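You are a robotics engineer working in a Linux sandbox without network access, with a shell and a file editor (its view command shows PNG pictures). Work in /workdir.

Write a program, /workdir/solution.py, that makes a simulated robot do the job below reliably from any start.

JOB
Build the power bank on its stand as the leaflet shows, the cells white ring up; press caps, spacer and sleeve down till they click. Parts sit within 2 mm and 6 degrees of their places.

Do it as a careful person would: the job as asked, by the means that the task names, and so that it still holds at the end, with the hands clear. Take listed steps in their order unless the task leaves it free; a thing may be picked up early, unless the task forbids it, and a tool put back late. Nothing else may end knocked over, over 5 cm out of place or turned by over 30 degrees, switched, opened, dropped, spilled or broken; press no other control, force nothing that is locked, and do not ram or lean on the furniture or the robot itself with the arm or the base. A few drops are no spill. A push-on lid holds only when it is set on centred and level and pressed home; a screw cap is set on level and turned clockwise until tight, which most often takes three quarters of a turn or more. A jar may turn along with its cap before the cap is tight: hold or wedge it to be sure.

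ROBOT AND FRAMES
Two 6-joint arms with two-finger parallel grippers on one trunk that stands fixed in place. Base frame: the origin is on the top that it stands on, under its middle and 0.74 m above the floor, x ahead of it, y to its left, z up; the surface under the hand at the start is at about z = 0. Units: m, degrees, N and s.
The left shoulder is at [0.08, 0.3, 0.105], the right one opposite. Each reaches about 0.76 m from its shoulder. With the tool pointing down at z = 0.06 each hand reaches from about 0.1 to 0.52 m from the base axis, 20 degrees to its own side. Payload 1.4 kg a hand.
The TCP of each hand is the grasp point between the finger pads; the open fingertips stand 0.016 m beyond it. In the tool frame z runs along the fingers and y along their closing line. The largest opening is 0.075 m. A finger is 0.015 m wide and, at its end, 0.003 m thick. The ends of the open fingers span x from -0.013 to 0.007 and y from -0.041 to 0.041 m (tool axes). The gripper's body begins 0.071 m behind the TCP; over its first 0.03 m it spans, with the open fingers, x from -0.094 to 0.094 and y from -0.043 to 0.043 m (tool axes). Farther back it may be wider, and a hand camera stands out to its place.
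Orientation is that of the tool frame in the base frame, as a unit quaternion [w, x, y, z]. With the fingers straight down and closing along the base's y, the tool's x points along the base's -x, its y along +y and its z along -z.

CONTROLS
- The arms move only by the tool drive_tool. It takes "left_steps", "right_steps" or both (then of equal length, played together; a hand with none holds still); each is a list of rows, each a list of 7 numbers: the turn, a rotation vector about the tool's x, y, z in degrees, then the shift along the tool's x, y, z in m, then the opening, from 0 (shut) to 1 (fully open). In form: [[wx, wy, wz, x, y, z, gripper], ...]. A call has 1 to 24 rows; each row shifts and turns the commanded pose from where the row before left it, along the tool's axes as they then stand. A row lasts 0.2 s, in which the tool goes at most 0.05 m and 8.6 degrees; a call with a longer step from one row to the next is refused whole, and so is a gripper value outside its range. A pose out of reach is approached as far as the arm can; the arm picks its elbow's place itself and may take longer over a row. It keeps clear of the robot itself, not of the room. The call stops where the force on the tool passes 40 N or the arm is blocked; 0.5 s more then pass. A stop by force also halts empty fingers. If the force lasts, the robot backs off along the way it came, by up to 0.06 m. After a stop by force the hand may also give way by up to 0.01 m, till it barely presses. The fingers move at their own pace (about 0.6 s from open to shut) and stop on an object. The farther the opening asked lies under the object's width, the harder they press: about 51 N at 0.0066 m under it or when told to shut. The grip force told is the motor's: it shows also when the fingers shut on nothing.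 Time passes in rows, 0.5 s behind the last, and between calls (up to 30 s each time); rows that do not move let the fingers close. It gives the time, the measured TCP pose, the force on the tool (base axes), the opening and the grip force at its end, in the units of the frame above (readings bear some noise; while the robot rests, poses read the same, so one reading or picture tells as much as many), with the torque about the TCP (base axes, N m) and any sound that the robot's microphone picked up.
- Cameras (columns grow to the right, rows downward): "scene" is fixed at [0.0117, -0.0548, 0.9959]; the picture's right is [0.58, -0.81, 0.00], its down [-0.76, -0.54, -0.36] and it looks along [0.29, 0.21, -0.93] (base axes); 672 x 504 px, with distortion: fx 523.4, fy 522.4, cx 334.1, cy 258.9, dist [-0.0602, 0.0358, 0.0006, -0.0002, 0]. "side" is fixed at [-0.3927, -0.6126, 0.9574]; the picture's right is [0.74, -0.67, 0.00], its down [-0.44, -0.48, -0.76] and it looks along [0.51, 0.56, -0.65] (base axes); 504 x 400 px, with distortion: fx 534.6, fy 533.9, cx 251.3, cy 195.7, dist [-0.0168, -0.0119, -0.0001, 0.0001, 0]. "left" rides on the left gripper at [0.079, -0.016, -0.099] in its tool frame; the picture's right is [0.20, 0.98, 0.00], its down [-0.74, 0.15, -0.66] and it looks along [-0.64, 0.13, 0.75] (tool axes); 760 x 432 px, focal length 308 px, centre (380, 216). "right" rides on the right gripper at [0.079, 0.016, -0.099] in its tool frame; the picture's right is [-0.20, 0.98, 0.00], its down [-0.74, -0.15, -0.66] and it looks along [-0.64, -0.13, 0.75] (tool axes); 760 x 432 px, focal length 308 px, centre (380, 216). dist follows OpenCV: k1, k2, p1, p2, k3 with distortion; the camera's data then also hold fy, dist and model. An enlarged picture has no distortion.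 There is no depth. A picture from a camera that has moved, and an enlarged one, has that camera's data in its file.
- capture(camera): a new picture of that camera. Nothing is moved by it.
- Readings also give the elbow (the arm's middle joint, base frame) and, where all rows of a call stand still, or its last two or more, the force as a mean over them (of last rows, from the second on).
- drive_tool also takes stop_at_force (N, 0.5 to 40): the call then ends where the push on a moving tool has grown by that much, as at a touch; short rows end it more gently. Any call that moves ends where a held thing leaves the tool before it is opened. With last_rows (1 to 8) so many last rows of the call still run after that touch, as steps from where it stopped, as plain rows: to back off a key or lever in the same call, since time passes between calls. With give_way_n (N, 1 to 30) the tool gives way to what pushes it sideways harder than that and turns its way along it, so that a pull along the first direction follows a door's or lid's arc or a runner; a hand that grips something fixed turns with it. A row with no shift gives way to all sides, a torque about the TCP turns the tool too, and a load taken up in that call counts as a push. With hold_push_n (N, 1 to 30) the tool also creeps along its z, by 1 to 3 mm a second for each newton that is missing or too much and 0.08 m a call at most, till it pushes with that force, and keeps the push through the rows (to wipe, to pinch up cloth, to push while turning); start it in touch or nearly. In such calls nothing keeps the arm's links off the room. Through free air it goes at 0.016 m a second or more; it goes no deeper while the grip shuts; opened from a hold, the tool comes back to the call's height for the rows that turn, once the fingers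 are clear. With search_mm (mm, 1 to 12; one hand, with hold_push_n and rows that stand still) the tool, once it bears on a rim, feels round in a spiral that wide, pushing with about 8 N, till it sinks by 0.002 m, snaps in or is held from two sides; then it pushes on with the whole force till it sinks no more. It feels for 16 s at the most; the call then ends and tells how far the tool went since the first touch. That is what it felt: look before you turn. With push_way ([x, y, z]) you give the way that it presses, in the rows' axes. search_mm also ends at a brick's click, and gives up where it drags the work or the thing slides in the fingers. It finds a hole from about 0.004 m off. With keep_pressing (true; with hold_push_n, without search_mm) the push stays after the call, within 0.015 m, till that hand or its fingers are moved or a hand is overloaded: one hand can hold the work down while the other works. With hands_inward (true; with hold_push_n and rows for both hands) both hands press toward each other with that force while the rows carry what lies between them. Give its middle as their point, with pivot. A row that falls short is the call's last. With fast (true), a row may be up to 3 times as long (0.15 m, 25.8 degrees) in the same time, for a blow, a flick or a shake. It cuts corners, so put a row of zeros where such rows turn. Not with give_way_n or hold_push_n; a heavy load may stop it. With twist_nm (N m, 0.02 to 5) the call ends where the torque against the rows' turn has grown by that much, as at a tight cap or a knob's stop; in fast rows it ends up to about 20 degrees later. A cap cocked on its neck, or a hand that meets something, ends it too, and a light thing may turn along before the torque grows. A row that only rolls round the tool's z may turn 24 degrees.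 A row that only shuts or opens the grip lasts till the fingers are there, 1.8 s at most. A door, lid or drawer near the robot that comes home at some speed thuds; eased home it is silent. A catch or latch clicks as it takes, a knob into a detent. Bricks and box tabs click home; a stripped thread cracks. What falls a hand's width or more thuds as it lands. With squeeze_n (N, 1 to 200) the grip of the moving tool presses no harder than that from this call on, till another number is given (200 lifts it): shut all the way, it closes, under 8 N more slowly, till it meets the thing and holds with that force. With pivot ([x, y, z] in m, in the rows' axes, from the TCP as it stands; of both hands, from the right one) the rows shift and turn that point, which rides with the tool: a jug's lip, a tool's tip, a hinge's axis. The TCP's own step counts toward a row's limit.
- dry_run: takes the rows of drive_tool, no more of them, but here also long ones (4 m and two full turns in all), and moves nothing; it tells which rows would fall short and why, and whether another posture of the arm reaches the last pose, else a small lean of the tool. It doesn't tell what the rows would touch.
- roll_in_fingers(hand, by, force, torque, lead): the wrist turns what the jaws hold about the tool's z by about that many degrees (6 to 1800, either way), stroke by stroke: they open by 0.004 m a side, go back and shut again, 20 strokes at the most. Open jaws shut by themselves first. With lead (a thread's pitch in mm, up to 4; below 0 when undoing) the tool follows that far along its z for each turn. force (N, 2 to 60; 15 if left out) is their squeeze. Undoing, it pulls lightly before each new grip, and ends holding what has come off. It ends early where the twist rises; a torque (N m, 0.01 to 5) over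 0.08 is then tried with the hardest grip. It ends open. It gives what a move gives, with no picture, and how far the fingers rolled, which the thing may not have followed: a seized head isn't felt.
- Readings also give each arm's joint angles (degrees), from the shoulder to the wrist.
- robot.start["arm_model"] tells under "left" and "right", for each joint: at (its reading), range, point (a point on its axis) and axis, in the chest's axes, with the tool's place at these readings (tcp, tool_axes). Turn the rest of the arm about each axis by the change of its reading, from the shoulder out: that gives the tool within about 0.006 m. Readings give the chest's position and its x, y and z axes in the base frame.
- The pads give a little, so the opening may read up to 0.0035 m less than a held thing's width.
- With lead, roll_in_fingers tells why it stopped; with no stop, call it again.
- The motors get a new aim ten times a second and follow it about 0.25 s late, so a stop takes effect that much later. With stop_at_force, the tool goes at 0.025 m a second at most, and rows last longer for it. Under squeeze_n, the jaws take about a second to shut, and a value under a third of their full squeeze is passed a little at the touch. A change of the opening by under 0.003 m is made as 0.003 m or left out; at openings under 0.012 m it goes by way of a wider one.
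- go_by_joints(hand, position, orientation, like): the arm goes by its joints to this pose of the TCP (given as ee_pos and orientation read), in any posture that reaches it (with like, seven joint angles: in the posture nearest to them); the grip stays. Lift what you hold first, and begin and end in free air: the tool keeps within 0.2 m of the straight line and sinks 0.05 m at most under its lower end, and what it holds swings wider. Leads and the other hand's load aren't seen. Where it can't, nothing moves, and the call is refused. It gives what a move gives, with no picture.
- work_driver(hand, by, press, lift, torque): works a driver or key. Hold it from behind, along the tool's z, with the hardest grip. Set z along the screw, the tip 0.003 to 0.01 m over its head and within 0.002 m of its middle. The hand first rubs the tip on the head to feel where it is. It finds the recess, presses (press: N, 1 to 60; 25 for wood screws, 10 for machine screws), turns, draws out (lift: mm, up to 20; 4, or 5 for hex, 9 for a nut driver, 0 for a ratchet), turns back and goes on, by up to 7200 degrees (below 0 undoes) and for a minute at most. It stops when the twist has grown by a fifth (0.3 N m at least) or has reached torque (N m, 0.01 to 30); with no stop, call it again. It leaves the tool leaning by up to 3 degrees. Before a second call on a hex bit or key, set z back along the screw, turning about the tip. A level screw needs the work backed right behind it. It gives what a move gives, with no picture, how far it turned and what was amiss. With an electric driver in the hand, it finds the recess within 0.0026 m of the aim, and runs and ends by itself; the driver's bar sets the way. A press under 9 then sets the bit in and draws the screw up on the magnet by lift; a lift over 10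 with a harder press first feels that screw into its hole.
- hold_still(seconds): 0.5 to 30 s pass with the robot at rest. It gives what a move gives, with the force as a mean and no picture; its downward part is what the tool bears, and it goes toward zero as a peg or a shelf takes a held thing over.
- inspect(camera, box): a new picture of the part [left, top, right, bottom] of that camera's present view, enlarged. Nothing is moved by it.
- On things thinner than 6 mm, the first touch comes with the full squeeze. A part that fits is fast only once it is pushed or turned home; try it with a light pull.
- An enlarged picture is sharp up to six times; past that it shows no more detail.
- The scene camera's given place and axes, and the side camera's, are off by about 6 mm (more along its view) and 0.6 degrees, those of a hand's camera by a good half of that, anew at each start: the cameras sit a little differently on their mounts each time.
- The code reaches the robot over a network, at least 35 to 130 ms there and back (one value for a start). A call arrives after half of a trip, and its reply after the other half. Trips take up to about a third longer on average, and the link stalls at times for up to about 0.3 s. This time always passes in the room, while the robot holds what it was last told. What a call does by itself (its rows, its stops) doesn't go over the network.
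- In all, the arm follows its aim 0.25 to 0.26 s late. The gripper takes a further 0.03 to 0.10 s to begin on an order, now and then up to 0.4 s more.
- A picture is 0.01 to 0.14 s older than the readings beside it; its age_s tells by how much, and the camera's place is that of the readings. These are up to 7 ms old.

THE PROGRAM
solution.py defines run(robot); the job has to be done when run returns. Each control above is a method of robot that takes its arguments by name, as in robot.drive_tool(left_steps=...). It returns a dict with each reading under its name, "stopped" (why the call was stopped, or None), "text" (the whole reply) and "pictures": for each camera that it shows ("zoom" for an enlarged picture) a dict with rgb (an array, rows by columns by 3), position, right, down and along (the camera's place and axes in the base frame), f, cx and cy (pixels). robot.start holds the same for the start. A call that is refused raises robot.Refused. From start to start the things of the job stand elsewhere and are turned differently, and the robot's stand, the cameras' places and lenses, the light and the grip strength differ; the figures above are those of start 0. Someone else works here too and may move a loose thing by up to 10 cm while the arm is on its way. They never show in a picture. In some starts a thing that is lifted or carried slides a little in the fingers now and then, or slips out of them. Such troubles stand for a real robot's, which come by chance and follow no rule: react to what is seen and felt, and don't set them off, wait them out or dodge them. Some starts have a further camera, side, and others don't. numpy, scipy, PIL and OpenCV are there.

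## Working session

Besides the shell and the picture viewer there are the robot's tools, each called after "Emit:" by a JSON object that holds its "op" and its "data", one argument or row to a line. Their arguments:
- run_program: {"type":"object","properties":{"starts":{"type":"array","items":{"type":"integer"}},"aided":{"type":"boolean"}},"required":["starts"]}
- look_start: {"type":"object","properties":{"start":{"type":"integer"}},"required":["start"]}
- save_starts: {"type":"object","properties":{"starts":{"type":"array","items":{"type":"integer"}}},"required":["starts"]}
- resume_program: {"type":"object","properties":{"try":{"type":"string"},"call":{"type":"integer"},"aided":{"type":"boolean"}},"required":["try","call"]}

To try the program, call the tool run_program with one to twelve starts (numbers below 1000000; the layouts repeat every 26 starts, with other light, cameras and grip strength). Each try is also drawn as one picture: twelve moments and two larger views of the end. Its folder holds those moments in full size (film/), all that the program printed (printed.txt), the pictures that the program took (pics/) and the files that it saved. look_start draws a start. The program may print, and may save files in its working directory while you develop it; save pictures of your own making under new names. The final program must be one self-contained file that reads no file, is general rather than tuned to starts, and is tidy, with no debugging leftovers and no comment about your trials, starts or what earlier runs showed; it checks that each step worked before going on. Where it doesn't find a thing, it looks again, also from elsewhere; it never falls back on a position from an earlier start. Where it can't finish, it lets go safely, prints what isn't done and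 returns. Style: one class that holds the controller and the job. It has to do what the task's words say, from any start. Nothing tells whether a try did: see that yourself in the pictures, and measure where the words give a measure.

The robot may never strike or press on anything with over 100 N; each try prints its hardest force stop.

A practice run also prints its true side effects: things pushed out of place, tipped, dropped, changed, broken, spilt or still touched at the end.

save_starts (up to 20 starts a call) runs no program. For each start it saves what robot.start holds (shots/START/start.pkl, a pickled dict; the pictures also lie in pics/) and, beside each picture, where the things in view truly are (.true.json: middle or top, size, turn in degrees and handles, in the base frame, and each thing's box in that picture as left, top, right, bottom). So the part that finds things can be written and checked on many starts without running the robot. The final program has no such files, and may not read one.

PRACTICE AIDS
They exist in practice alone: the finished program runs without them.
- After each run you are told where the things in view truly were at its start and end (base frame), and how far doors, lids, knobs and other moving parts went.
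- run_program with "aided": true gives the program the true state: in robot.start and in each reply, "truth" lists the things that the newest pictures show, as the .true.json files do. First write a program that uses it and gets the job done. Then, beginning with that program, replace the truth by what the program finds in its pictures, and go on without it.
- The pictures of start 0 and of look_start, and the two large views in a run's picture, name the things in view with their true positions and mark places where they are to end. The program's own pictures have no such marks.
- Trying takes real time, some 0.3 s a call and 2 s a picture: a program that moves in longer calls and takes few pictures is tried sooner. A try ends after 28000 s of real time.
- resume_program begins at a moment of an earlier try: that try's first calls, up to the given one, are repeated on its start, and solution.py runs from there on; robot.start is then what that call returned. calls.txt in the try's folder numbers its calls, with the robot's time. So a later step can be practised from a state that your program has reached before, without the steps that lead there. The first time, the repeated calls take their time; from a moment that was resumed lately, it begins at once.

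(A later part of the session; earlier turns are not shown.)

```bash
cd /workdir && sed -n 1,400p src/g_class.py
```

```text
class Trouble(Exception):
    """A step has not worked."""


class PowerBankBuilder:
    """Keeps one Kalman estimate of the arms' errors, the cameras and the parts, and builds by it."""

    def __init__(self, robot):
        self.robot, self.reading = robot, robot.start
        self.cov, self.nodes = np.zeros((0, 0)), []
        self.hands = [self.new_hand(name) for name in BASES]
        self.scene = self.new_camera('scene', None, spread(7, 7, 12, 0.7, 0.7, 0.7))
        self.things = [self.new_node(kind, None, None, np.eye(6), shape=MODELS[kind], part=PARTS[kind], seat=None,
                                     last=None, tried=[], strayed=False) for kind in SEARCH_ORDER]
        self.stand, self.ribs = self.things[0], []
        self.stand.seat = np.eye(4)
        self.heights = np.full(COLUMNS.shape[:2], np.inf)
        self.cards, self.bins = np.zeros((2, *COLUMNS.shape[:2]), bool)
        self.field, self.clicks, self.failures, self.attempt, self.caution = None, 0, [], None, CAUTION
        self.troubles = np.zeros(len(self.things), int)
        self.setbacks = (Trouble, robot.Refused, np.linalg.LinAlgError)

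    # ------------------------------------------------------------ the estimate

    def new_node(self, kind, parent, pose, cov, **more):
        node = Record(kind=kind, parent=parent, pose=pose, slot=slice(len(self.cov), len(self.cov) + len(cov)), **more)
        self.cov = block_diag(self.cov, cov)
        self.nodes.append(node)
        return node

    def new_hand(self, name):
        """A hand's errors are a lasting offset and a passing play for each joint."""
        hand = self.new_node('hand', None, None, np.diag(np.r_[OFFSETS, np.full(6, PLAY)] ** 2), name=name,
                             base=BASES[name], error=np.zeros((2, 6)), read=self.joints(name),
                             sag=np.zeros(6), friction=FRICTION, lag_cov=np.tile(np.diag([0.5 * DEG, 0.15 * DEG]) ** 2, (6, 1, 1)), opening=OPEN, held=None, anchored=False)
        hand.aim = hand.read
        hand.camera = self.new_camera(name, hand, spread(4, 4, 4, 0.4, 0.4, 0.4))
        return hand

    def new_camera(self, name, parent, cov):
        picture = self.robot.start['pictures'][name]
        gain = table_gain(picture['rgb'])
        return self.new_node('camera', parent, inv(self.pose(parent)) @ camera_pose(picture), cov, name=name,
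                             gain=np.ones(3) if gain is None else gain, f=picture['f'],
                             centre=np.array([picture['cx'], picture['cy']]), size=np.array(picture['rgb'].shape[1::-1]))

    def pose(self, node):
        if node is None:
            return np.eye(4)
        if node.kind == 'hand':
            return forward(node.base, node.read + node.error.sum(0))
        return self.pose(node.parent) @ node.pose

    def rates(self, node):
        """How a node moves, in its own axes, with each error of the estimate."""
        if node is None:
            return np.zeros((6, len(self.cov)))
        rates = self.rates(node.parent)
        if node.kind == 'hand':
            rates[:, node.slot] = np.tile(jacobian(node.base, node.read + node.error.sum(0)), 2)
        else:
            rates = adjoint(inv(node.pose)) @ rates
            rates[:, node.slot] += np.eye(6)
        return rates

    def relative(self, a, b):
        """The pose of b in the axes of a, and its rates."""
        Z = inv(self.pose(a)) @ self.pose(b)
        return Z, self.rates(b) - adjoint(inv(Z)) @ self.rates(a)

    def doubt(self, a, b):
        """How far from its estimate b may well be, as seen from a."""
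        H = self.relative(a, b)[1][:3]
        return np.sqrt(np.trace(H @ self.cov @ H.T))

    def update(self, H, information, pull):
        PH = self.cov @ H.T
        gain = PH @ np.linalg.inv(np.eye(len(H)) + information @ H @ PH)
        self.cov = self.cov - gain @ information @ PH.T
        self.cov = (self.cov + self.cov.T) / 2
        change = gain @ pull
        for node in self.nodes:
            if node.kind == 'hand':
                node.error = node.error + change[node.slot].reshape(2, 6)
            elif node.pose is not None:
                node.pose = nudge(node.pose, change[node.slot])

    def expect(self, a, b, X, *sigma):
        """Takes it as measured that b has the pose X in the axes of a."""
        Z, H = self.relative(a, b)
        information = np.linalg.inv(spread(*sigma))
        self.update(H, information, information @ offset(Z, X))

    def restart(self, node, parent, pose, cov):
        node.parent, node.pose = parent, pose
        self.cov[node.slot], self.cov[:, node.slot] = 0, 0
        self.cov[node.slot, node.slot] = cov

    def redefine(self, node, parent, pose, H):
        T = np.eye(len(self.cov))
        T[node.slot] = H
        node.parent, node.pose, self.cov = parent, pose, T @ self.cov @ T.T

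    def attach(self, node, parent):
        self.redefine(node, parent, *self.relative(parent, node))

    def loosen(self, node, cov):
        self.cov[node.slot, node.slot] += cov

    def found(self, *kinds):
        return [t for t in self.things if t.pose is not None and (not kinds or t.kind in kinds)]

    def distance(self, thing, points):
        return prism_distance(self.pose(thing), thing.shape.high, thing.shape.rounding, points)

    def others(self, thing):
        """All that the thing, or the fingers that take it, may come up against."""
        return [other for other in self.found() + self.ribs if other is not thing]

    def floor(self, thing):
        """The height of the broad surface under the thing: the table, the card with the ribs or the stand's base."""
        X = self.pose(thing)
        under = apply(X, thing.shape.middle) * [1, 1, 0]
        floor = CARD_HEIGHT * self.cards.flat[np.linalg.norm(FEET - under, axis=2).argmin()]
        if self.distance(self.stand, under + MM * EZ) < 0:
            floor = self.stand.shape.high[2]
        return floor * (apply(X, thing.shape.corners)[:, 2].min() > floor - 3 * MM)

    def built(self, *kinds):
        return [t for t in self.found(*kinds) if t.seat is not None]

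    # ------------------------------------------------------------ seeing

    def photograph(self, camera, things=()):
        """All of a camera's view, or the part of it that shows the given things."""
        low, high = np.zeros(2), camera.size
        if things:
            where = np.vstack([pixels(camera, apply(self.relative(camera, t)[0], t.shape.corners)) for t in things])
            where = np.clip(where, 0, camera.size)
            half = camera.size / 2 * np.clip(np.max((np.ptp(where, axis=0) + 40) / camera.size), 0.25 if camera.parent else 0.17, 1)
            middle = np.clip((where.min(0) + where.max(0)) / 2, half, camera.size - half)
            low, high = middle - half, middle + half
        picture = self.robot.inspect(camera=camera.name, box=np.r_[low, high].tolist())['pictures']['zoom']
        gain = table_gain(picture['rgb'])
        camera.gain = camera.gain if gain is None else gain
        return Record(image=picture['rgb'] * camera.gain.astype(np.float32), f=picture['f'], camera=camera,
                      centre=np.array([picture['cx'], picture['cy']]) - 0.5,
                      fingers=[(inv(camera.pose), jaws(self.width(camera.parent)), 1.0 * MM)] if camera.parent else [])

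    def overview(self):
        """A sharp view from the scene camera."""
        whole = self.robot.capture(camera='scene')['pictures']['scene']
        tile = self.scene.size / 3
        boxes = [np.clip(np.r_[tile * at - 3, tile * np.add(at, 1) + 3], 0, np.tile(self.scene.size, 2))
                 for at in itertools.product(range(3), repeat=2)]
        view = mosaic(whole, [self.robot.inspect(camera='scene', box=b.tolist())['pictures']['zoom'] for b in boxes], 3)
        view.camera, view.fingers = self.scene, []
        self.loosen(self.scene, spread(0.5, 0.5, 0.5, 0.03, 0.03, 0.03))
        return view

    def kept(self, view):
        """Ties a hand's view to the place where it was taken, so that it still serves after the hand has moved."""
        node = self.new_node('camera', view.camera, np.eye(4), STILL)
        self.attach(node, None)
        view.camera = node
        return view

    def blockers(self, view, thing, Z):
        """The fingers and the things that may stand before the given one in the view."""
        def extent(X, shape):
            middle = apply(X, (shape.low + shape.high) / 2)
            return unit(middle), np.arcsin(min(np.linalg.norm(shape.high - shape.low) / 2 / np.linalg.norm(middle), 1))

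        way, size = extent(Z, thing.shape)
        blockers, to_camera = list(view.fingers), inv(self.pose(view.camera))
        aloft = thing.parent is not None or apply(self.pose(thing), thing.shape.corners)[:, 2].min() > 0.008
        for other in self.found():
            Y = to_camera @ self.pose(other)
            other_way, other_size = extent(Y, other.shape)
            open_to_view = other is thing or other is self.stand and aloft or (other.kind, thing.kind) == ('foot cap', 'plate')
            if not open_to_view and way @ other_way > np.cos(size + other_size):
                blockers.append((Y, other.shape, 0.5 * MM))
        return blockers

    def absorb(self, view, thing, fit):
        Z, H = self.relative(view.camera, thing)
        slop = spread(0.1, 0.1, 0.15, 0.3, 0.3, 100) if thing.kind == 'cell' else spread(0.1, 0.1, 0.15, 0.2, 0.1, 0.1)
        soften = np.linalg.inv((5 if thing.kind in ('stand', 'holder') else 1) * np.eye(6) + fit.information @ slop)
        self.update(H, soften @ fit.information, soften @ (fit.information @ offset(Z, fit.pose) + fit.pull))

    def mistaken(self, thing, X):
        """Whether another part of the thing's kind is known to be at the pose X."""
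        middles = [apply(self.pose(other), other.shape.middle) for other in self.found(thing.kind) if other is not thing]
        return any(np.linalg.norm(middle - apply(X, thing.shape.middle)) < 0.008 for middle in middles)

    def measure(self, view, thing, moved):
        """The fit of a thing in the view, where enough of it shows."""
        Z, H = self.relative(view.camera, thing)
        if not np.any(inside(view, pixels(view, apply(Z, thing.shape.corners)))):
            return None
        prior = 1.5 * (H @ self.cov @ H.T + moved) + spread(0.4, 0.4, 0.4, 0.3, 0.3, 0.3)
        shape = thing.shape if self.pose(thing)[2, 2] > 0.7 else FALLEN_MODELS[thing.kind]
        fit = fit_pose(view, Z, shape, prior, self.blockers(view, thing, Z))
        self.note('observe', view, thing, Z, fit, fit is not None and fit.match > 0.6)
        if fit and self.mistaken(thing, self.pose(view.camera) @ fit.pose):
            return None
        if fit and np.trace(prior[:3, :3]) > 0.016 ** 2:
            return fit if fit.match + min(fit.share, 0.75) / 2 > 1.13 else None
        return fit if fit and (fit.share >= 0.15 or fit.count >= 25 and fit.match > 0.8) else None

    def observe(self, view, thing, least=0.6, moves=(STILL,)):
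        """Corrects the estimate by how the thing shows in the view, and tells whether it does. It may have
        moved by any of the given spreads, but each wider one has to fit clearly better."""
        best = None
        for moved in moves:
            fit = self.measure(view, thing, moved) if least < 1 else None
            if fit and fit.match >= least:
                best, least = (fit, moved), fit.match
            least += 0.1
        if best:
            self.loosen(thing, best[1])
            self.absorb(view, thing, best[0])
        return best is not None

    def study_fingers(self, hand):
        """Finds where the camera sits on the hand, from the fingertips in its view."""
        shape = jaws(self.width(hand))
        tips = self.new_node('tips', hand, np.eye(4), STILL, shape=model(shape.bodies[:2]))
        for things in ([], [tips]):
            view = self.photograph(hand.camera, things)
            Z, H = self.relative(hand.camera, hand)
            fit = fit_pose(view, Z, shape, 1.5 * H @ self.cov @ H.T + spread(0.3, 0.3, 0.3, 0.1, 0.1, 0.1))
            if fit and fit.match > 0.85:
                self.absorb(view, hand, fit)

    def read_label(self, view, sleeve):
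        """Gives the sleeve the axes in which its label, a little nearer to the top end, fits best."""
        Z = self.relative(view.camera, sleeve)[0]
        fits = [fit_pose(view, Z @ end, sleeve.shape, spread(2, 2, 2, 1, 1, 1), view.fingers) for end in ENDS]
        self.note('label', [fit and round(fit.match, 2) for fit in fits])
        self.relabel(sleeve, ENDS[np.argmax([fit.match if fit else 0 for fit in fits])])

    def read_ends(self, views, cell):
        """Turns the cell's axes over where its white ring shows at the other end, and tells whether it does."""
        upright, overturned = (sum(cell_end(view, self.relative(view.camera, cell)[0] @ twin) for view in views)
                               for twin in cell.part.twins)
        self.note('ends', upright, overturned)
        if overturned > upright:
            self.relabel(cell, cell.part.twins[1])
        return overturned > upright

    def candidates(self, view, thing):
        """Fits of the thing at the places where its colour shows, each with a score."""
        eye, part, shape = self.pose(view.camera), thing.part, thing.shape
        rests = part.rests if thing.kind == 'sleeve' else [part.waits]
        found = []
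        for rest in rests:
            upright = rest[2, 2] > 0.7
            spin = 0.01 if thing.kind == 'cell' and upright else 5
            sigma = (5, 5, 7, 0.7, 0.7, spin) if view.camera is self.scene else (6, 6, 10, 2.5, 2.5, spin)
            places = likely_places(coarsened(view), eye, thing.kind, rest, SEARCH_ORDER.count(thing.kind) + 3)
            for X in (place @ flip @ rest for place in places for flip in FLIPS[:2 - upright]):
                fit = None if self.taken(X, shape) else fit_pose(view, inv(eye) @ X, shape, level_spread(X, *sigma), view.fingers)
                if fit:
                    found.append(Record(view=view, fit=fit, place=X, score=fit.match * min(1, fit.share / 0.7)))
        return found

    def taken(self, X, shape):
        """Whether a known thing or the robot itself is where the shape would be."""
        middle = apply(X, (shape.low + shape.high) / 2)
        return (any(self.distance(t, middle) < 0.012 for t in self.found())
                or any(prism_distance(Y, (r, r, height), r, middle) < 0.003 for Y, r, height in FIXTURES))

    def search(self, views):
        """Looks for the missing things in the views."""
        options, unseen = {}, []
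        for thing in (t for t in self.things if t.pose is None and t.last is None):
            if thing.kind not in options:
                options[thing.kind] = sorted((c for view in views for c in self.candidates(view, thing) if c.score > 0.62),
                                             key=lambda c: c.score + 0.1 * (c.view.camera is self.scene))
            while options[thing.kind] and thing.pose is None:
                best = options[thing.kind].pop()
                eye = self.pose(best.view.camera)
                X = eye @ best.fit.pose
                way = X[:3, 3] - eye[:3, 3]
                rest = flat(*(eye[:3, 3] + way * (best.place[2, 3] - eye[2, 3]) / way[2]),
                            yaw_of(X @ inv(best.place))) @ frame(best.place[:3, :3])
                if not self.taken(rest, thing.shape):
                    self.restart(thing, None, rest, STILL)
                    self.unsure(thing, 40, 2.5 if thing.kind == 'bridge' else 0.4, 0.3, 10)
                    self.absorb(best.view, thing, best.fit)
                    self.note('adopt', best.view, thing, best.fit.pose, best.fit, True)
                    if thing.part.waits[2, 3] > CARD_HEIGHT:
                        self.ribs.append(self.new_node('rib', thing, inv(thing.part.waits), STILL, shape=RIB))
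                        self.attach(self.ribs[-1], None)
                    unseen += [(view, thing) for view in views if view is not best.view and not self.observe(view, thing, 0.85)]
        for view, thing in unseen:
            self.observe(view, thing, 0.7)

    def carve(self, view):
        """Notes as free whatever the view looks through on its way to the table or a known thing."""
        eye = self.pose(view.camera)
        coarse = coarsened(view)
        ground = cv2.morphologyEx(coloured(coarse, 'table', 'card').astype(np.uint8), cv2.MORPH_OPEN, np.ones((3, 3), np.uint8))
        for thing in self.found():
            if view.camera is self.scene or thing.part.thin:
                ground |= silhouette(coarse, inv(eye) @ self.pose(thing), thing.shape, 0.006)
        ground = cv2.morphologyEx(ground, cv2.MORPH_CLOSE, np.ones((7, 7), np.uint8))
        self.heights = np.minimum(self.heights, free_heights(coarse, eye, ground > 0))
        if view.camera is self.scene:
            self.cards |= lookup(coarse, coloured(coarse, 'card'), apply(inv(eye), FEET))
            self.bins |= lookup(coarse, coloured(coarse, 'bin'), apply(inv(eye), FEET))
        for thing in self.found():
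            under = self.distance(thing, FEET + EZ * apply(self.pose(thing), thing.shape.middle)[2]) < 0.012
            self.heights[under], self.bins[under] = 0, False
        self.field = None

    def survey(self):
        """Folds the arms and finds the parts and the free room."""
        views = []
        for hand in self.hands:
            bearing = hand.read[0]
            self.anchor(hand)
            self.move(hand, [self.stance(hand, bearing, 0.32, 10), self.stance(hand, bearing)])
            self.study_fingers(hand)
        for stations in SURVEYS:
            for inward, roll in np.multiply(stations, DEG):
                for hand in self.hands:
                    side = np.sign(hand.base[1])
                    self.move(hand, [self.stance(hand, -side * inward) - side * roll * np.eye(6)[5]])
                views += [self.kept(self.photograph(hand.camera)) for hand in self.hands] + [self.overview()]
            self.search(views)
            if all(t.pose is not None for t in self.things if t.kind != 'holder'):
                break
        if self.stand.pose is None:
            raise Trouble('the stand is not in sight')
        for view in views:
            if self.doubt(view.camera, self.stand) < 0.008:
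                self.carve(view)
        self.cards, self.bins = solid(self.cards), solid(self.bins)

    # ------------------------------------------------------------ things that have fallen or were moved

    def miss(self, thing):
        """Notes that a thing is no longer where it was."""
        thing.last = apply(self.pose(thing), thing.shape.middle)
        self.note('LOST', thing, thing.last)
        thing.pose, thing.seat, thing.strayed = None, None, True

    def gone(self, view, thing):
        """Whether bare ground shows in the view where the thing should be."""
        shown = silhouette(coarsened(view), self.relative(view.camera, thing)[0], thing.shape, 0)
        bare = coloured(coarsened(view), 'table', 'card')[shown]
        return len(bare) > 50 and bare.mean() > (0.7 if thing.part.thin and thing.part.seats else 0.35)

    def sights(self, views, thing):
        """Each view with its camera's pose and its votes for the missing thing. Known things of a like colour
        don't count for it, nor do the bright rims, contacts and labels of the others for a pale thing."""
        alike = next((kinds for kinds in LOOKALIKES if thing.kind in kinds), [thing.kind])
        others = [(self.pose(other), other) for other in self.found() if other is not thing]
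        known = [(apply(X, other.shape.corners), True) for X, other in others if other.kind in alike]
        if 'spacer' in alike:
            known += [(apply(X, points), True) for X, other in others for points, _ in other.shape.bodies[1:]]
            known += [(apply(X, points), False) for X, other in others for points, _ in other.shape.loops]
        sights = []
        for view in views:
            eye, coarse = self.pose(view.camera), coarsened(view)
            patches = [(apply(inv(eye), points), filled) for points, filled in known]
            if 'fingers' in alike:
                patches += [(apply(X, points), True) for X, fingers, _ in view.fingers for points, _ in fingers.bodies]
            sights.append((coarse, eye, colour_votes(coarse, thing.kind, covered(coarse, patches, 0.003), coarse.f / eye[2, 3])))
        return sights

    def close_views(self, thing):
        """Takes a hand to two places over the thing, from which it sees two sides of it at a slant."""
        eyes = np.array([(PEEKS @ hand.camera.pose)[:, :3, 3] for hand in self.hands])
        costs = excess(52 * DEG - np.arccos(unit(eyes)[..., 2]), (5 if thing.kind == 'dust cap' else 15) * DEG)
        costs += 3 * min(len(thing.tried), 3) * np.random.default_rng(len(thing.tried)).random(costs.shape)
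        seen = 0
        for _ in range(6):
            middle = apply(self.pose(thing), thing.shape.middle) + EZ * 0.3 * max(thing.shape.high[2] - 0.02, 0)
            X, lines = frame(p=middle) @ PEEKS, middle + np.multiply.outer(np.linspace(0.1, 0.6, 10), eyes)
            screened = np.any([self.distance(other, lines) < 0.008 for other in self.found() if other is not thing], (0, 1))
            edge_on = excess(0.4 - np.abs(unit(eyes) @ self.pose(thing)[:3, 2]), 0.15) * (thing.kind in ('plate', 'board'))
            total = self.crowding(X, 0, self.strain(X, 0) + costs + 15 * screened + edge_on, [], OPEN)
            if total.min() > 70 or seen == 2:
                break
            h, k = np.unravel_index(total.argmin(), total.shape)
            hand, alike = self.hands[h], np.exp(-np.sum((eyes - eyes[h, k]) ** 2, -1) / 0.09 ** 2)
            hand.opening = OPEN
            self.park(self.mate(hand))
            try:
                self.travel(hand, self.posture(hand, X[k]))
            except Trouble:
                costs[h] += 30 * alike[h] ** 4
                continue
            costs += 30 * alike
            costs[1 - h] += 5
```

```bash
cd /workdir && sed -n 400,767p src/g_class.py
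```

```text
            costs[1 - h] += 5
            seen += 1
            yield hand
        if not seen:
            raise Trouble('a place cannot be seen from close by')

    def supported(self, thing, X):
        """Whether there is room for the thing at the pose X, and anything for it to rest on."""
        if room_distance(self.room(), apply(X, thing.shape.middle)[None] + 0.02 * EZ) < -0.005:
            return False
        points = placed(X, load_balls(np.eye(4), thing.shape))
        gaps = [self.distance(other, points).min() for other in self.others(thing)]
        return points[:, 2].min() < 0.022 or min(gaps) < 0.012

    def identify(self, thing, poses, views):
        """Gives the thing the pose that explains the most edges in the views: one of the given ones, either way
        up, or a rest on the table or on a seat at their place. In doubt it rests, and upright."""
        def suppose(X, tilt):
            A = adjoint(shift(*thing.shape.middle) @ frame(X[:3, :3].T))
            self.restart(thing, None, X, A @ spread(4, 4, 4, tilt, tilt, 5) @ A.T)

        def rated(X, tilt):
            suppose(X, tilt)
            option = Record(pose=X, tilt=tilt, fitted=X, match=0, least=1, score=0)
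            for view in views:
                if fit := self.measure(view, thing, STILL):
                    option.score += fit.count * max(2 * fit.match - 1, 0) * (1.2 if X[2, 2] > 0.7 else 1) * (1.1 if tilt == 1 else 1)
                    option.least = min(option.least, fit.match)
                    if (match := fit.match * min(fit.share / 0.6, 1)) > option.match:
                        option.match, option.fitted = match, self.pose(view.camera) @ fit.pose
            return option

        twins, seats = thing.part.twins, [self.pose(self.stand) @ seat for seat in self.free_seats(thing.part)[::2]]
        rests = laid(thing.part, poses[0]) + [X for X in seats if np.linalg.norm(apply(X - poses[0], thing.shape.middle)) < 0.015]
        options = [rated(X @ twin, 6) for X in poses for twin in twins] + [rated(X, 1) for X in rests]
        for option in sorted(options, key=lambda option: option.score)[-2:]:
            options += [rated(option.fitted @ twin, 3) for twin in twins]
        self.note('identify', thing, ' '.join('%d%s:%d/%d' % (tilt_of(o.pose) / DEG, 'r' * (o.tilt == 1), o.score, o.match * 100) for o in options))
        best = max(options, key=lambda option: option.score)
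        suppose(best.pose, best.tilt)
        tinted = any(np.sum(votes[silhouette(view, inv(eye) @ best.fitted, thing.shape, 0)] - 0.4) > 0
                     for view, eye, votes in self.sights(views, thing))
        if best.match < 0.7 or best.least < 0.55 or not tinted or not self.supported(thing, best.fitted):
            return False
        if not any([self.observe(view, thing) for view in views]):
            return False
        if thing.kind == 'cell':
            self.read_ends(views, thing)
        X = self.pose(thing)
        gap = apply(X, thing.shape.corners)[:, 2].min() - self.floor(thing)
        if gap < 3 * MM:
            self.update(X[2:3, :3] @ self.rates(thing)[:3], np.eye(1) / (0.5 * MM) ** 2, [-gap / (0.5 * MM) ** 2])
        return True

    def leads(self, thing, views):
        """Rough poses of the missing thing: first the least tried, and of those the ones near its last place."""
        def best(region):
            return [X for X, merit in likely_poses(sights, thing.shape, thing.part.rests, region, 0.05)[:3] if merit > 0.06]

        def tries(X, places):
            return sum(np.linalg.norm((apply(X, thing.shape.middle) - place)[:2]) < 0.03 for place in places)

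        sights, everywhere = self.sights(views, thing), np.c_[BENCH, [0, 0.03 + self.stack_height()]]
        poses, before = best(everywhere), len(thing.tried)
        if thing.last is not None:
            near = np.clip(thing.last + [[-0.13, -0.13, -1], [0.13, 0.13, 0.02]], *everywhere)
            poses = (best(near) or [shift(*thing.last[:2])]) + poses
        for X in sorted(poses, key=lambda X: tries(X, thing.tried)):
            middle = apply(X, thing.shape.middle)
            fresh = tries(X, thing.tried) < 3 and not tries(X, thing.tried[before:])
            if fresh and room_distance(self.room(), middle[None] + 0.04 * EZ) > 0:
                self.note('rough', thing, middle)
                yield X
                thing.tried.append(middle)

    def examine(self, thing, X, views):
        """Looks from close by whether the thing lies near the pose X."""
        shape, wide, close = thing.shape, [], []
        self.restart(thing, None, X, STILL)
        region = np.c_[apply(X, shape.middle)[:2] + [[-0.08], [0.08]], [0, 0.03 + self.stack_height()]]
        for hand in self.close_views(thing):
            wide.append(self.kept(self.photograph(hand.camera)))
            for other in self.found():
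                nearby = other.kind in ('stand', 'holder') or self.distance(other, apply(X, shape.middle)) < 0.08
                if nearby and other is not thing and other.parent is None:
                    self.observe(wide[-1], other, 0.8)
            poses = likely_poses(self.sights(wide + views, thing), shape, thing.part.rests, region, 0.004)[:3]
            if poses[0][1] > 0.03:
                self.restart(thing, None, poses[0][0], STILL)
            close.append(self.kept(self.photograph(hand.camera, [thing])))
        self.note('closeup', thing, wide, close, views, [X for X, _ in poses])
        return self.identify(thing, [X for X, _ in poses], close)

    def track_down(self, thing, views):
        """Finds a thing that may lie anyhow: roughly by its colour, then by its edges."""
        for X in self.leads(thing, views):
            try:
                if self.examine(thing, X, views):
                    thing.last = None
                    return
            except Trouble as trouble:
                print(f'{thing.kind}: {trouble}')
                self.let_go()
            thing.pose = None

    def in_place(self, thing, overview):
        """Whether a fitted part still sits in its seat, as far as the overview or else a look from close by shows."""
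        if self.observe(overview, thing, 0.8):
            return True
        absent = False
        for hand in self.close_views(thing):
            self.observe(self.photograph(hand.camera), self.stand, 0.7, (STILL, SHOVE))
            fit = self.measure(self.photograph(hand.camera, [thing]), thing, STILL)
            if fit and fit.share >= 0.3:
                if fit.match > 0.6:
                    return True
                absent = True
        return not absent

    def uppermost(self):
        """The fitted parts that only rest in their seats, kind by kind from the top down."""
        layers = [self.built(kind) for kind in reversed(PARTS) if self.built(kind)]
        return list(itertools.takewhile(lambda things: things[0].part.seats and not things[0].part.snaps, layers))

    def stack_height(self):
        return max(t.seat[2, 3] + t.shape.high[2] for t in self.built())

    # ------------------------------------------------------------ moving

    def joints(self, name):
        angles = np.array(self.reading[name + '_joint angles'])[[0, 1, 3, 4, 5, 6]]
        return (angles - [0, 0, 90, 0, 90, 0]) * SIGNS[name] * DEG

    def width(self, hand):
        return self.reading[hand.name + '_width']

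    def take_reading(self, reading):
        """A joint that has turned has a new play, and its offset has changed a little."""
        self.reading = reading
        self.clicks += reading['text'].count('snap')
        for hand in self.hands:
            read = self.joints(hand.name)
            travel, hand.read = np.abs(read - hand.read), read
            stays = np.exp(-travel / (0.6 * DEG))
            keep = np.ones(len(self.cov))
            keep[hand.slot] = np.r_[np.ones(6), stays]
            self.cov *= np.outer(keep, keep)
            hand.error[1] *= stays
            drift = DRIFT ** 2 * (travel + 0.5 * travel[1:4].sum())
            self.loosen(hand, np.diag(np.r_[drift, PLAY ** 2 * (1 - stays ** 2)]))

    def anchor(self, hand):
        """Makes the present pose the commanded one, from which all rows are counted."""
        aim = hand.read
        X = forward(hand.base, aim)
        self.take_reading(self.robot.go_by_joints(hand=hand.name, position=X[:3, 3].tolist(),
                                                  orientation=np.roll(Rotation.from_matrix(X[:3, :3]).as_quat(), 1).tolist(),
                                                  like=list(self.reading[hand.name + '_joint angles'])))
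        hand.aim, hand.anchored = aim, True

    def send(self, hand, aims, **options):
        """Leads the arm's command through the given joint angles. Close to the robot's body it asks first."""
        path = [hand.aim]
        for goal in aims:
            count = next(n for n in itertools.count(2) if np.all(strides(hand.base, np.linspace(path[-1], goal, n)) <= 1.05))
            path += list(np.linspace(path[-1], goal, count)[1:])
        for first in range(0, len(path) - 1, 24):
            stretch = np.array(path[first:first + 25])
            rows = {hand.name + '_steps': [[*(d[3:] / DEG).tolist(), *d[:3].tolist(), hand.opening / OPEN]
                                           for d in steps(hand.base, stretch)]}
            if hand.anchored and body_room(hand, stretch).min() < 0.015 and 'fall short' in self.robot.dry_run(**rows)['text']:
                self.caution = min(self.caution + CAUTION, 4 * CAUTION)
                raise Trouble(f'the {hand.name} arm would meet the robot')
            self.take_reading(self.robot.drive_tool(**rows, **options))
            if self.reading['stopped'] or 'out of reach' in self.reading['text']:
                hand.aim, hand.anchored = hand.read, False
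                if 'left the tool' in self.reading['text'] and hand.held:
                    self.lose(hand)
                raise Trouble(f'the {hand.name} arm was stopped: {self.reading["stopped"] or "out of reach"}')
            hand.aim = stretch[-1]

    def follow(self, hand, goals, scatter=2.0, **options):
        """Leads each joint through the goals, ahead of them by the angle that its friction takes. What is
        missed at the end corrects the tracked command and the friction, unless scatter is None (in touch)."""
        goals = np.array(goals)
        still = np.abs(goals - hand.read).max(0) < 0.06 * DEG
        aims, at, side, run, total = [], hand.read, np.zeros(6), np.zeros(6), 0
        for goal in goals:
            way = np.where(still | (np.abs(goal - at) < 1e-6), side, np.sign(goal - at))
            run, total = np.abs(goal - at) + run * (way == side), total + np.abs(goal - at).max()
            at, side = goal, way
            aims.append(np.clip(goal + hand.sag + hand.friction * side, *LIMITS))
        trail = np.array([hand.aim] + aims)
        try:
            self.send(hand, aims, **options)
            if scatter and strides(hand.base, [hand.read, goals[-1]]).max() > 0.8:
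                hand.anchored = False
                raise Trouble(f'the {hand.name} arm is blocked')
        except Trouble:
            if 'left the tool' not in self.reading['text']:
                self.send(hand, trail[max(np.abs(trail - hand.read).sum(1).argmin() - 1, 0)::-1])
            raise
        hand.lag_cov += np.diag([0.2 * DEG, 0.12 * DEG]) ** 2 * total
        if scatter and self.push(hand) < TOUCH:
            rates = np.c_[np.ones(6), side] * (run > 0.8 * DEG)[:, None]
            PH = np.einsum('jab,jb->ja', hand.lag_cov, rates)
            gain = PH / (np.sum(PH * rates, 1) + (scatter * SCATTER) ** 2)[:, None]
            change = gain * np.clip(goals[-1] - hand.read, -2 * DEG, 2 * DEG)[:, None]
            hand.lag_cov -= gain[:, :, None] * PH[:, None]
            hand.sag = np.clip(hand.sag + change[:, 0], -3.5 * DEG, 3.5 * DEG)
            hand.friction = np.clip(hand.friction + change[:, 1], 0.3 * FRICTION, 2 * FRICTION)

    def move(self, hand, stops, pace=1.0, **options):
        """Turns the joints to each stop in turn, easing in and out."""
        goals = [hand.read]
        for stop in stops:
            count = int(strides(hand.base, np.linspace(goals[-1], stop, 5)).sum(0).max() * 1.6 / pace) + 2
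            goals += list(goals[-1] + np.outer(eased(count), stop - goals[-1]))
        self.follow(hand, goals[1:], **options)

    def glide(self, hand, X, speed=0.03, start=None, **options):
        """Takes the tool along a straight line to the pose X, from where it is or else from the given start."""
        start = self.pose(hand) if start is None else start
        d = offset(start, X)
        count = int(max(np.linalg.norm(d[:3]), 0.15 * np.linalg.norm(d[3:])) / speed / 0.2) + 3
        self.follow(hand, [self.posture(hand, nudge(start, t * d)) for t in eased(count)], **options)

    def approach(self, hand, goal):
        """Brings the joints that are off the goal to it, slowly and always from the same side."""
        back = BACK * (np.abs(goal - hand.read) > 1e-9)
        start = np.maximum(goal - back, LIMITS[0])
        self.follow(hand, [*(hand.read + np.outer(eased(3 + int(np.abs(start - hand.read).max() / (3 * DEG))), start - hand.read)),
                           *(goal + np.outer(np.linspace(1, 0, 10) ** 2, start - goal))], 1.0)

    def lower(self, hand, X, within, short=4 * MM):
        """Takes the tool straight down to the pose X, and mends its height with the shoulder. It may stop
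        short by so much where it meets something."""
        self.glide(hand, X, 0.02)
        for _ in range(7):
            miss = offset(X, self.pose(hand))
            self.note('lowered', miss)
            high = self.pose(hand)[2, 3] - X[2, 3]
            if self.push(hand) > TOUCH:
                if high < short:
                    return
                self.send(hand, [hand.read + hand.sag])
                self.rise(hand, 0.02)
                raise Trouble(f'the {hand.name} fingers have landed on something')
            if abs(miss[0]) > 3.5 * MM or abs(miss[1]) > 2.5 * MM:
                self.glide(hand, frame(p=0.008 * upward(X)) @ X)
                self.glide(hand, X, 0.01)
            elif abs(high) > within:
                self.approach(hand, hand.read + SHOULDER_ONLY * high / self.reach(hand))
            else:
                return

    def reach(self, hand):
        """The shoulder's lever."""
        return np.linalg.norm(self.pose(hand)[:2, 3] - hand.base[:2]) - SHOULDER[0]

    def give(self, hand):
        """How far the command has to lie under what the tool bears on for a push of a few newtons."""
        return np.clip(0.07 * self.reach(hand) ** 2, 0.004, 0.012)

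    def grip(self, hand, opening, **options):
        hand.opening = float(np.clip(opening, 0, OPEN))
        self.send(hand, [hand.aim], **options)

    def posture(self, hand, X):
        """The joint readings that bring the tool to the pose X, or as near to it as they can. Where a joint
        is at its limit, the place of the fingertips counts for more than their direction."""
        inward = unit((hand.base - X[:3, 3]) * [1, 1, 0] - EZ * max(X[2, 3] - 0.2, 0))
        while np.isnan(q := inverse(hand.base, X)).any():
            X = frame(p=0.01 * inward) @ X
            if not inward @ (hand.base - X[:3, 3]) > 0:
                raise Trouble('a pose is out of reach')
        error, weights = hand.error.sum(0), np.diag([1, 1, 1, 0.03, 0.03, 0.03]) @ adjoint(shift(z=-TIP))
        low, high = np.maximum(LIMITS[0] + DEG + error, np.minimum(q, STRETCHED)), LIMITS[1] - DEG + error
        for _ in range(0 if np.all(q == q.clip(low, high)) else 4):
            q = q.clip(low, high)
            A = weights @ jacobian(hand.base, q) * ((q > low) & (q < high))
            q = q + np.linalg.solve(A.T @ A + 1e-4 * np.eye(6), A.T @ weights @ offset(forward(hand.base, q), X))
        return q.clip(low, high) - error

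    def stance(self, hand, bearing, radius=0.2, lean=3):
        """The folded arm, its hand over everything on the table."""
        return inverse(hand.base, flat(*hand.base, bearing) @ shift(radius, 0, 0.165) @ turn(EY, -lean * DEG) @ DOWN)

    def room(self):
        if self.field is None:
            self.field = distance_field(self.heights, self.bins)
        return self.field

    def clearance(self, hand, q, near=(), width=None):
        """The room that the arm has to spare in each posture. The fingers may touch the near things. With
        a width, it is that of the empty hand, so wide open, when the other arm is out of the way."""
        q, carried = np.nan_to_num(q), hand_balls(hand, width or max(hand.opening, self.width(hand)))
        if hand.held and not width:
            carried = np.vstack([carried, load_balls(hand.held.pose, hand.held.shape)])
        centres, radii, spare = arm_balls(hand.base, q + hand.error.sum(0), carried)
        gaps = np.minimum(room_distance(self.room(), centres) + 0.005, centres[..., 2] + 0.01 * (radii < 0.004))
        for X, radius, height in FIXTURES:
            own = (np.arange(len(radii)) >= len(carried)) & np.allclose(X[:3, 3], hand.base)
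            gaps = np.minimum(gaps, prism_distance(X, (radius, radius, height), radius, centres) - np.minimum(radii, 0.015) + own)
        for thing in self.found() + self.ribs:
            if all(thing is not h.held for h in self.hands):
                exempt = (radii < 0.015) * any(thing is t for t in near)
                topples = thing.kind == 'cell' and thing.parent is None and abs(thing.pose[2, 2]) > 0.7
                gaps = np.minimum(gaps, self.distance(thing, centres) + exempt - 3 * MM * topples)
        if not width:
            mate = self.mate(hand)
            for centre, radius, _ in zip(*arm_balls(mate.base, mate.read + mate.error.sum(0), ROUGH_HAND)):
                gaps = np.minimum(gaps, np.linalg.norm(centres - centre, axis=-1) - radius - 0.02)
        return np.minimum((gaps - radii - spare).min(-1), body_room(hand, q + hand.sag) - self.caution)

    def mate(self, hand):
        return self.hands[hand is self.hands[0]]

    def route(self, hand, goal):
        """Stops on a clear way to the goal: lifted and drawn in as far as the things on the way demand."""
        def lifted(q):
            X = forward(hand.base, q + hand.error.sum(0))
            inward = unit((hand.base - X[:3, 3]) * [1, 1, 0])
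            room = max(np.linalg.norm(X[:2, 3] - hand.base[:2]) - 0.2, -0.1)
            stops = [self.posture(hand, frame(p=EZ * up + inward * min(back, room)) @ X)
                     for up in (0.03, 0.06, 0.1, 0.15, 0.2) for back in (0, 0.06, 0.14, 0.3) if back < 2 * up]
            return [q] + [stop for stop in stops if abs(stop[0] - q[0]) < 50 * DEG]

        ends = np.array([hand.read, goal])
        tips, slim = forward(hand.base, ends)[:, :3, 3], np.minimum(self.clearance(hand, ends), 0.02)

        def spare(a, b):
            q = np.linspace(a, b, int(np.abs(b - a).max() / (4 * DEG)) + 3)
            away = np.linalg.norm(forward(hand.base, q)[:, None, :3, 3] - tips, axis=2)
            wanted = np.minimum(slim - 0.003 + 0.12 * away, 0.022).min(1)
            return min((self.clearance(hand, q) - wanted).min(), 0)

        def length(a, b):
            return np.abs((b - a) * [2, 3, 2, 1, 1, 0.7]).max() + 0.1 * (a is not b)

        starts, finishes = ([(q, spare(end, q) if k else 0) for k, q in enumerate(lifted(end))] for end in ends)
        ways = sorted(itertools.product(starts, finishes), key=lambda w: (
            length(starts[0][0], w[0][0]) + length(w[0][0], w[1][0]) + length(w[1][0], finishes[0][0])))
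        best, stops = -np.inf, None
        for (a, room_a), (b, room_b) in ways:
            if min(room_a, room_b) > best and (room := min(room_a, room_b, spare(a, b))) > best:
                best, stops = room, [a, b, goal]
            if best == 0:
                break
        self.note('route', hand, best, stops)
        return [q for q, before in zip(stops, [hand.read] + stops) if np.abs(q - before).max() > 1e-9], best

    def travel(self, hand, goal):
        if not hand.anchored and self.clearance(hand, hand.read) > 0.008:
            self.anchor(hand)
        stops, room = self.route(hand, goal)
        if room < -0.015:
            raise Trouble(f'the {hand.name} arm has no clear way')
        if stops:
            self.move(hand, stops, 0.3 if room < -0.004 else 0.8 if hand.held else 1.0)

    def park(self, hand, outward=60):
        """Folds the arm and swings it outward by so many degrees, or as near to that as there is room."""
        stances = np.array([self.stance(hand, np.sign(hand.base[1]) * a * DEG) for a in np.linspace(outward, 0, 5)])
        best = stances[np.minimum(self.clearance(hand, stances, width=OPEN), 0.03).argmax()]
        if np.abs(best - hand.read).max() > 3 * DEG:
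            self.travel(hand, best)
```

```bash
cd /workdir && cat src/f_job.py && cat dev/sol_ledge.py
```

```text
# ---------------------------------------------------------------- the job

DOWN = turn(EY, np.pi)
FLIPS = np.array([np.eye(4), turn(EZ, np.pi)])
TIP = 16 * MM


def resting(kind, axis, degrees):
    """The pose of a part that lies on the table, turned over about the axis, with its middle over the origin."""
    over = turn(axis, degrees * DEG)
    corners = apply(over, MODELS[kind].corners)
    return shift(*-(corners.min(0) + corners.max(0))[:2] / 2, -corners[:, 2].min()) @ over


def grips(width, tips, along=(0,), leans=range(-30, 41, 10), bite=0.0, spin=0, roll=0, cost=0):
    """Grips on a part that rests rolled about its length: how wide it is there, the fingertips' heights and
    their places along it (mm). The fingers close across the part turned by spin, and lean about a point that
    is a bite behind their tips (degrees)."""
    return [Record(pose=flat(x * MM, 0, (z + max(bite, 4 * abs(np.sin(lean * DEG)))) * MM, spin * DEG)
                   @ turn(EY, -lean * DEG) @ DOWN @ shift(z=bite * MM - TIP),
                   width=width * MM, roll=roll, cost=cost + abs(x) / 10)
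            for z in tips for x in along for lean in leans]


def part(kind, seats=(), lead=0, sink=0, fitting=(), carrying=(), turning=(), squeeze=0, guides=(), pushed=False,
         taps=(), waits=0.0, tumbles=(), twins=(0, 180)):
    """A part's data, lengths in mm. Seats: x and z on the stand. Lead: how high over its seat it first meets
    its place. Sink: how far it then goes in by the shoulder alone. Its grips serve for fitting it, only for
    carrying it, or only for turning it over between the hands. Guides: the parts that show its place.
    Pushed: it is pressed home while held. Taps: x, z and the gap at which the fingertips press it home.
    Waits: the height at which it is laid out. Tumbles: the turns after which it also lies still."""
    shape, holds = MODELS[kind], [*fitting, *carrying, *turning]
    middle = shift(z=shape.bodies[0][0][:, 2].mean())
    return Record(kind=kind, seats=[shift(x * MM, 0, z * MM) for x, z in seats], lead=lead * MM, sink=sink * MM,
                  grips=np.array([inv(resting(kind, EX, hold.roll)) @ hold.pose for hold in holds]),
                  widths=np.array([hold.width for hold in holds]), costs=np.array([hold.cost for hold in holds]),
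                  fitting=slice(len(fitting)), upright=slice(len(fitting) + len(carrying)), squeeze=squeeze,
                  guides=guides, pushed=pushed, taps=np.multiply(taps, MM), snaps=pushed or bool(taps),
                  waits=shift(z=waits * MM), thin=shape.high[2] < 0.02,
                  rests=[np.eye(4)] + [resting(kind, *tumble) for tumble in tumbles],
                  twins=[middle @ turn(EX, a * DEG) @ inv(middle) for a in twins])


def overturned(width, tips, thickness, along=(0, -32, 32)):
    """The grips on a long part that lies upside down or on its side."""
    return grips(width, [tips], along, roll=180) + grips(thickness, [width - 12], along[:1], roll=90, cost=2)


ALONG = (0, -32, 32)
PARTS = {p.kind: p for p in (
    part('stand', twins=[0]),
    part('holder', twins=[0]),
    part('foot cap', [(0, 14)], 4.5, 1.5, grips(29.4, [2.6], ALONG), [], overturned(29.4, 3, 9.8),
         20, ('stand',), taps=[(x, 5, 0) for x in (0, 15, -15)], waits=13, tumbles=[(EX, 180)]),
    part('plate', [(0, 19)], 7.5, 1, grips(21.4, [-0.6], ALONG), [], overturned(21.4, 0, 3),
         15, ('stand',), waits=13, tumbles=[(EX, 180)]),
    part('spacer', [(0, 21)], 6, 4, grips(22.2, [10]) + grips(22.2, [17], cost=3),
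         grips(22.2, [10], ALONG[1:]) + grips(22.2, [17], ALONG[1:], cost=3),
         grips(22.2, [10], ALONG, roll=180) + grips(22, [10], (-10.5, 10.5), roll=90),
         30, ('stand',), True, [(x, 22, 8) for x in (10.5, -10.5)], tumbles=[(EX, 90)], twins=(0, 90, 180, 270)),
    part('cell', [(x, 22) for x in ROW], 21, 6, grips(18.4, [50], leans=range(-40, 41, 10), bite=6),
         grips(18.4, [50], leans=[*range(-100, -49, 10), *range(50, 101, 10)], bite=6),
         grips(18.4, [50], leans=range(-105, 106, 15), bite=6, roll=180),
         25, ('spacer', 'stand', 'cell'), tumbles=[(EY, 90)]),
    part('bridge', [(0, 79.5)], 7.5, 6, grips(25.4, [3.5], ALONG), [], overturned(25.4, 3, 10.3),
         25, ('spacer', 'stand', 'cell'), waits=2.5),
    part('board', [(0, 89.8)], 4.7, 2, grips(18.5, [-1.7], ALONG) + grips(6.6, [3.5], PORTS, cost=2), [],
         overturned(18.5, 5, 2.5), 15, ('bridge', 'stand'), waits=13, tumbles=[(EX, 125), (EX, 180)]),
    part('sleeve', [(0, 19)], 71, 6, grips(29.4, [60, 46, 33]) + grips(29.4, [25], leans=(0, 10), cost=1), grips(29.4, [60], ALONG[1:]), [],
         30, ('bridge', 'stand', 'board'), True, tumbles=[(EX, 90)]),
    part('top cap', [(0, 101.5)], 4, 2, grips(29.4, [3.8], ALONG), grips(29.4, [1.5], ALONG), overturned(29.4, 1, 7),
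         20, ('sleeve', 'stand'), taps=[(x, 7, 14) for x in (0, 15, -15)], tumbles=[(EX, 180)]),
    part('dust cap', [(x, 103.5) for x in PORTS], 5, 3, grips(12, [5]),
         grips(12, [3]) + grips(20, [4], leans=range(-60, 61, 10), spin=90, cost=1), grips(6, [5.6], roll=180),
         15, ('top cap', 'sleeve'), taps=[(x, 9, 0) for x in (0, 1, -1)], tumbles=[(EX, 59), (EX, 90), (EX, 180)]))}

# Where there is no room for a straight grip, the fingers come askew, and the part gives way as they close.
SKEW_ANGLES = np.array([*itertools.product((0, -15, 15), (0, -18, 18)), (-30, 0), (30, 0)])
SKEWS = np.array([shift(z=TIP) @ turn(EX, a) @ turn(EZ, b) @ shift(z=-TIP) for a, b in SKEW_ANGLES * DEG])
SKEW_COSTS = np.abs(SKEW_ANGLES).sum(1) / 3
MEETINGS = np.array([flat(x, y, 0.19, yaw * DEG) @ turn(EY, -lean * DEG) @ DOWN @ turn(EZ, roll * DEG)
                     for x in (0.23, 0.29) for y in (-0.05, 0.05) for yaw in range(-90, 91, 30)
                     for lean in (40, 65, 90) for roll in range(-90, 91, 30)])
PASSING = 30
LOOKALIKES = (('spacer', 'top cap'), ('foot cap', 'holder', 'fingers'))
PEEKS = np.array([turn(EZ, yaw * DEG) @ turn(EY, lean * DEG) @ DOWN @ shift(0.015, 0, -0.09)
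                  for yaw in range(0, 360, 20) for lean in (-30, -15, 0, 15, 30)])
SEARCH_ORDER = ['stand', 'plate', 'sleeve', 'top cap', 'bridge', 'board', 'spacer', 'holder', 'foot cap',
                *['dust cap'] * 2, *['cell'] * 5]

# The sleeve is too wide to be gripped as it lies. One finger dips into an open end, under the upper wall,
# and tips it up about its far edge till the wall is in line with the fingers and can be pinched.
ENDS = np.array([np.eye(4), shift(z=86 * MM) @ turn(EY, np.pi)])
RIM, FAR_EDGE, BITE = shift(0, 14.1 * MM, 86 * MM), shift(y=-14.7 * MM), 20 * MM
DIPS = np.array([28, 35, 42]) * DEG
PINCHES = np.array([shift(x * MM, 0, -BITE) @ turn(EY, lean * DEG) @ DOWN @ flip @ shift(z=-TIP)
                    for x in (-22, 0, 22) for lean in range(-45, 46, 15) for flip in FLIPS])


def hooking(dip, share):
    """In the lying sleeve's axes: where a pinch is counted from, when that share of the tipping is done."""
    tipped = FAR_EDGE @ turn(EX, -share * dip) @ inv(FAR_EDGE)
    return tipped @ RIM @ turn(EX, (share - 1) * dip) @ shift(y=(1 - share) * BITE * np.tan(dip) / 2)


BEFORE, HOOKED, TIPPED = (np.array([hooking(dip, share) @ shift(z=back) @ PINCHES for dip in DIPS])
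                          for share, back in ((0, BITE + 14 * MM), (0, 0), (1, 0)))
HOOK_COSTS = np.array([[-6], [-4], [4]]) + (PINCHES[:, 0, 3] / 0.025) ** 2

SIGNS = {'left': np.array([-1, 1, 1, 1, 1, -1]), 'right': np.array([1, 1, 1, 1, -1, 1])}
FRICTION = np.array([0.4, 1.0, 0.75, 0.55, 0.45, 0.35]) * DEG
SCATTER = np.array([0.1, 0.2, 0.27, 0.15, 0.08, 0.13]) * DEG
BACK = np.array([1.3, 1.5, 1.8, 1.5, 1.3, 1.5]) * DEG
OFFSETS = np.array([1.6, 0.8, 1.0, 3, 2, 3.5]) * DEG
DRIFT = np.array([0.15, 0.35, 0.2, 0.2, 0.15, 0.15]) * DEG
PLAY, TOUCH, CAUTION = 0.1 * DEG, 6.5, 4 * MM
SHOULDER_ONLY = np.eye(6)[1]
STILL, SLIP = np.zeros((6, 6)), spread(4, 0.1, 4, 0.5, 7, 0.3)
SHOVE = spread(6, 6, 0.1, 0.1, 0.1, 3)
SURVEYS = (((0, 0), (45, 0)), ((20, 0), (60, 90)), ((35, 90), (0, 90), (0, -90)))
LOOKOUTS = ((60, 60), (-45, 60), (60, -45), (0, 0), (-80, 30), (30, -80))


def symmetries(kind, X):
    """The turns about its own axis after which a thing at pose X looks the same and can be gripped."""
    if kind == 'cell':
        level = np.arctan2(X[2, 1], X[2, 0])
        return np.array([turn(EZ, level + a * DEG) for a in range(0, 360, 15 if abs(X[2, 2]) > 0.7 else 180)])
    return FLIPS[:1] if kind == 'sleeve' and X[2, 2] < 0.7 else FLIPS


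def laid(part, X):
    """The poses in which a part lies still on the table, at the place and in the direction that it has at pose X."""
    shape = MODELS[part.kind]
    long = np.argmax(shape.high - shape.low)
    return [flat(*apply(X, shape.middle)[:2], 0, np.arctan2(*X[1::-1, long]) - np.arctan2(*rest[1::-1, long])) @ flip @ rest
            for rest in part.rests for flip in FLIPS[:1 + (abs(rest[2, 2]) < 0.9)]]


def depth_of(X, shape, grip):
    """How far the fingertips reach down beside a thing at pose X."""
    return apply(X, shape.corners)[:, 2].max() - apply(X @ grip, EZ * TIP)[2] + 5 * MM * np.sin(tilt_of(X @ grip @ DOWN))


def upward(X):
    """The steepest way along which the fingers of a tool at pose X can be drawn off what lies between them."""
    return unit(EZ - X[:3, 1] * X[2, 1])


def tip_height(X, width):
    """The height of the lower fingertip (with a negative width, of the upper one), for arrays of tool poses."""
    return X[..., 2, 3] + TIP * X[..., 2, 2] - np.abs(X[..., 2, 1]) * width / 2 - np.abs(X[..., 2, 0]) * 4 * MM


def touching(X):
    """The tool pose X, shifted till the lowest part of its closed fingertips is at the origin."""
    corners = apply(X, [(6 * MM, 0, TIP), (-5 * MM, 0, TIP)])
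    return frame(p=-corners[corners[:, 2] < corners[:, 2].min() + MM].mean(0)) @ X


RAKES = np.array([shift(z=2.5 * MM) @ touching(turn(EZ, yaw * DEG) @ turn(EY, lean * DEG) @ turn(EX, roll * DEG) @ DOWN)
                  for yaw in range(0, 360, 15) for lean in range(-30, 31, 15) for roll in range(-48, 49, 12)])
CLOSED_FINGERS = np.array([(x, y * (2.5 + 0.2 * up), 16 - up) for up in range(0, 33, 4) for x in (7, -5 - up) for y in (-1, 1)]) * MM


def lever(shape):
    """How far from its middle a part's fit is felt."""
    return min(1.8 * (shape.high[0] - shape.high[1]), 0.048)


def sideways(miss, shape):
    """How far a miss puts the worse end of a part aside."""
    return np.hypot(miss[0], abs(miss[1]) + lever(shape) * abs(miss[5]))


def excess(amount, scale):
    return (np.maximum(amount, 0) / scale) ** 2


def eased(count):
    return (1 - np.cos(np.arange(1, count + 1) * np.pi / count)) / 2


def best_turns(rates, miss):
    """The joint turns, the shoulder's left out, that promise the least miss when their own scatter is counted."""
    options = []
    for chosen in itertools.product((0, 1), (0,), (0, 1), (0, 1), (0, 1), (0, 1)):
        A = rates * chosen
        turns = -np.linalg.solve(A.T @ A + 20 * np.eye(6), A.T @ miss)
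        if any(chosen):
            options.append((np.sum((miss + A @ turns) ** 2) + 0.4 * np.sum((A * SCATTER) ** 2), turns * chosen))
    return min(options, key=lambda option: option[0])[1]


def level_spread(X, *sigma):
    """A spread along the base's axes, carried into those of the pose X."""
    A = adjoint(frame(X[:3, :3].T))
    return A @ spread(*sigma) @ A.T


def finger_spread(X, cov):
    """A spread about the fingertips along the tool's axes, carried into those of a thing held at pose X."""
    A = adjoint(inv(X) @ shift(z=TIP - 4 * MM))
    return A @ cov @ A.T
import sys; sys.path.insert(0,'/workdir/dev')
from dbg import *
KINDS=['plate']
def run(robot):
    b=Dev(robot); b.survey(); b.snap('survey'); rng=np.random.default_rng()
    b.fit(*b.fetch(PARTS['foot cap']))
    for kind in KINDS:
      part=PARTS[kind]; hand=None
      for where in ('rib','stand','rib','stand',None):
        for attempt in range(7):
            try:
                if attempt or hand: b.recover()
                hand,seat=b.fetch(part); t=hand.held
                b.regard(hand,b.pose(b.stand)@seat@shift(z=.06),(0.065,-0.065)); b.true(t)
                print('fetched',kind,attempt); break
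            except b.setbacks as e: LOG('TROUBLE',e); print(e)
        else: break
        if where is None: b.put_down(hand,b.easy_spot(hand)); break
        if where=='stand': spots=[b.pose(b.stand)@F@shift(rng.normal(0,.005),s*rng.uniform(.024,.03),.03) for F in FLIPS for s in (1,-1)]
        else: spots=[b.pose(r)@F@shift(rng.normal(0,.008),s*rng.uniform(.018,.022),.018) for r in b.ribs for F in FLIPS for s in (1,-1) if all(b.distance(o,b.pose(r)[:3,3])>.03 for o in b.found() if o is not t)]
        X=np.array(spots)@inv(t.pose); c=b.strain(X,.03)[int(hand is b.hands[1])]+rng.random(len(X)); X=X[c.argmin()]
        try:
            b.travel(hand,b.posture(hand,shift(z=.02)@X)); b.glide(hand,X); b.grip(hand,b.width(hand)+.01); LOG(b.robot.n,'INJECT',where); b.lose(hand); b.rise(hand,.04)
        except b.setbacks as e: LOG('TROUBLE',e); print('placing',e)
    b.withdraw()
```

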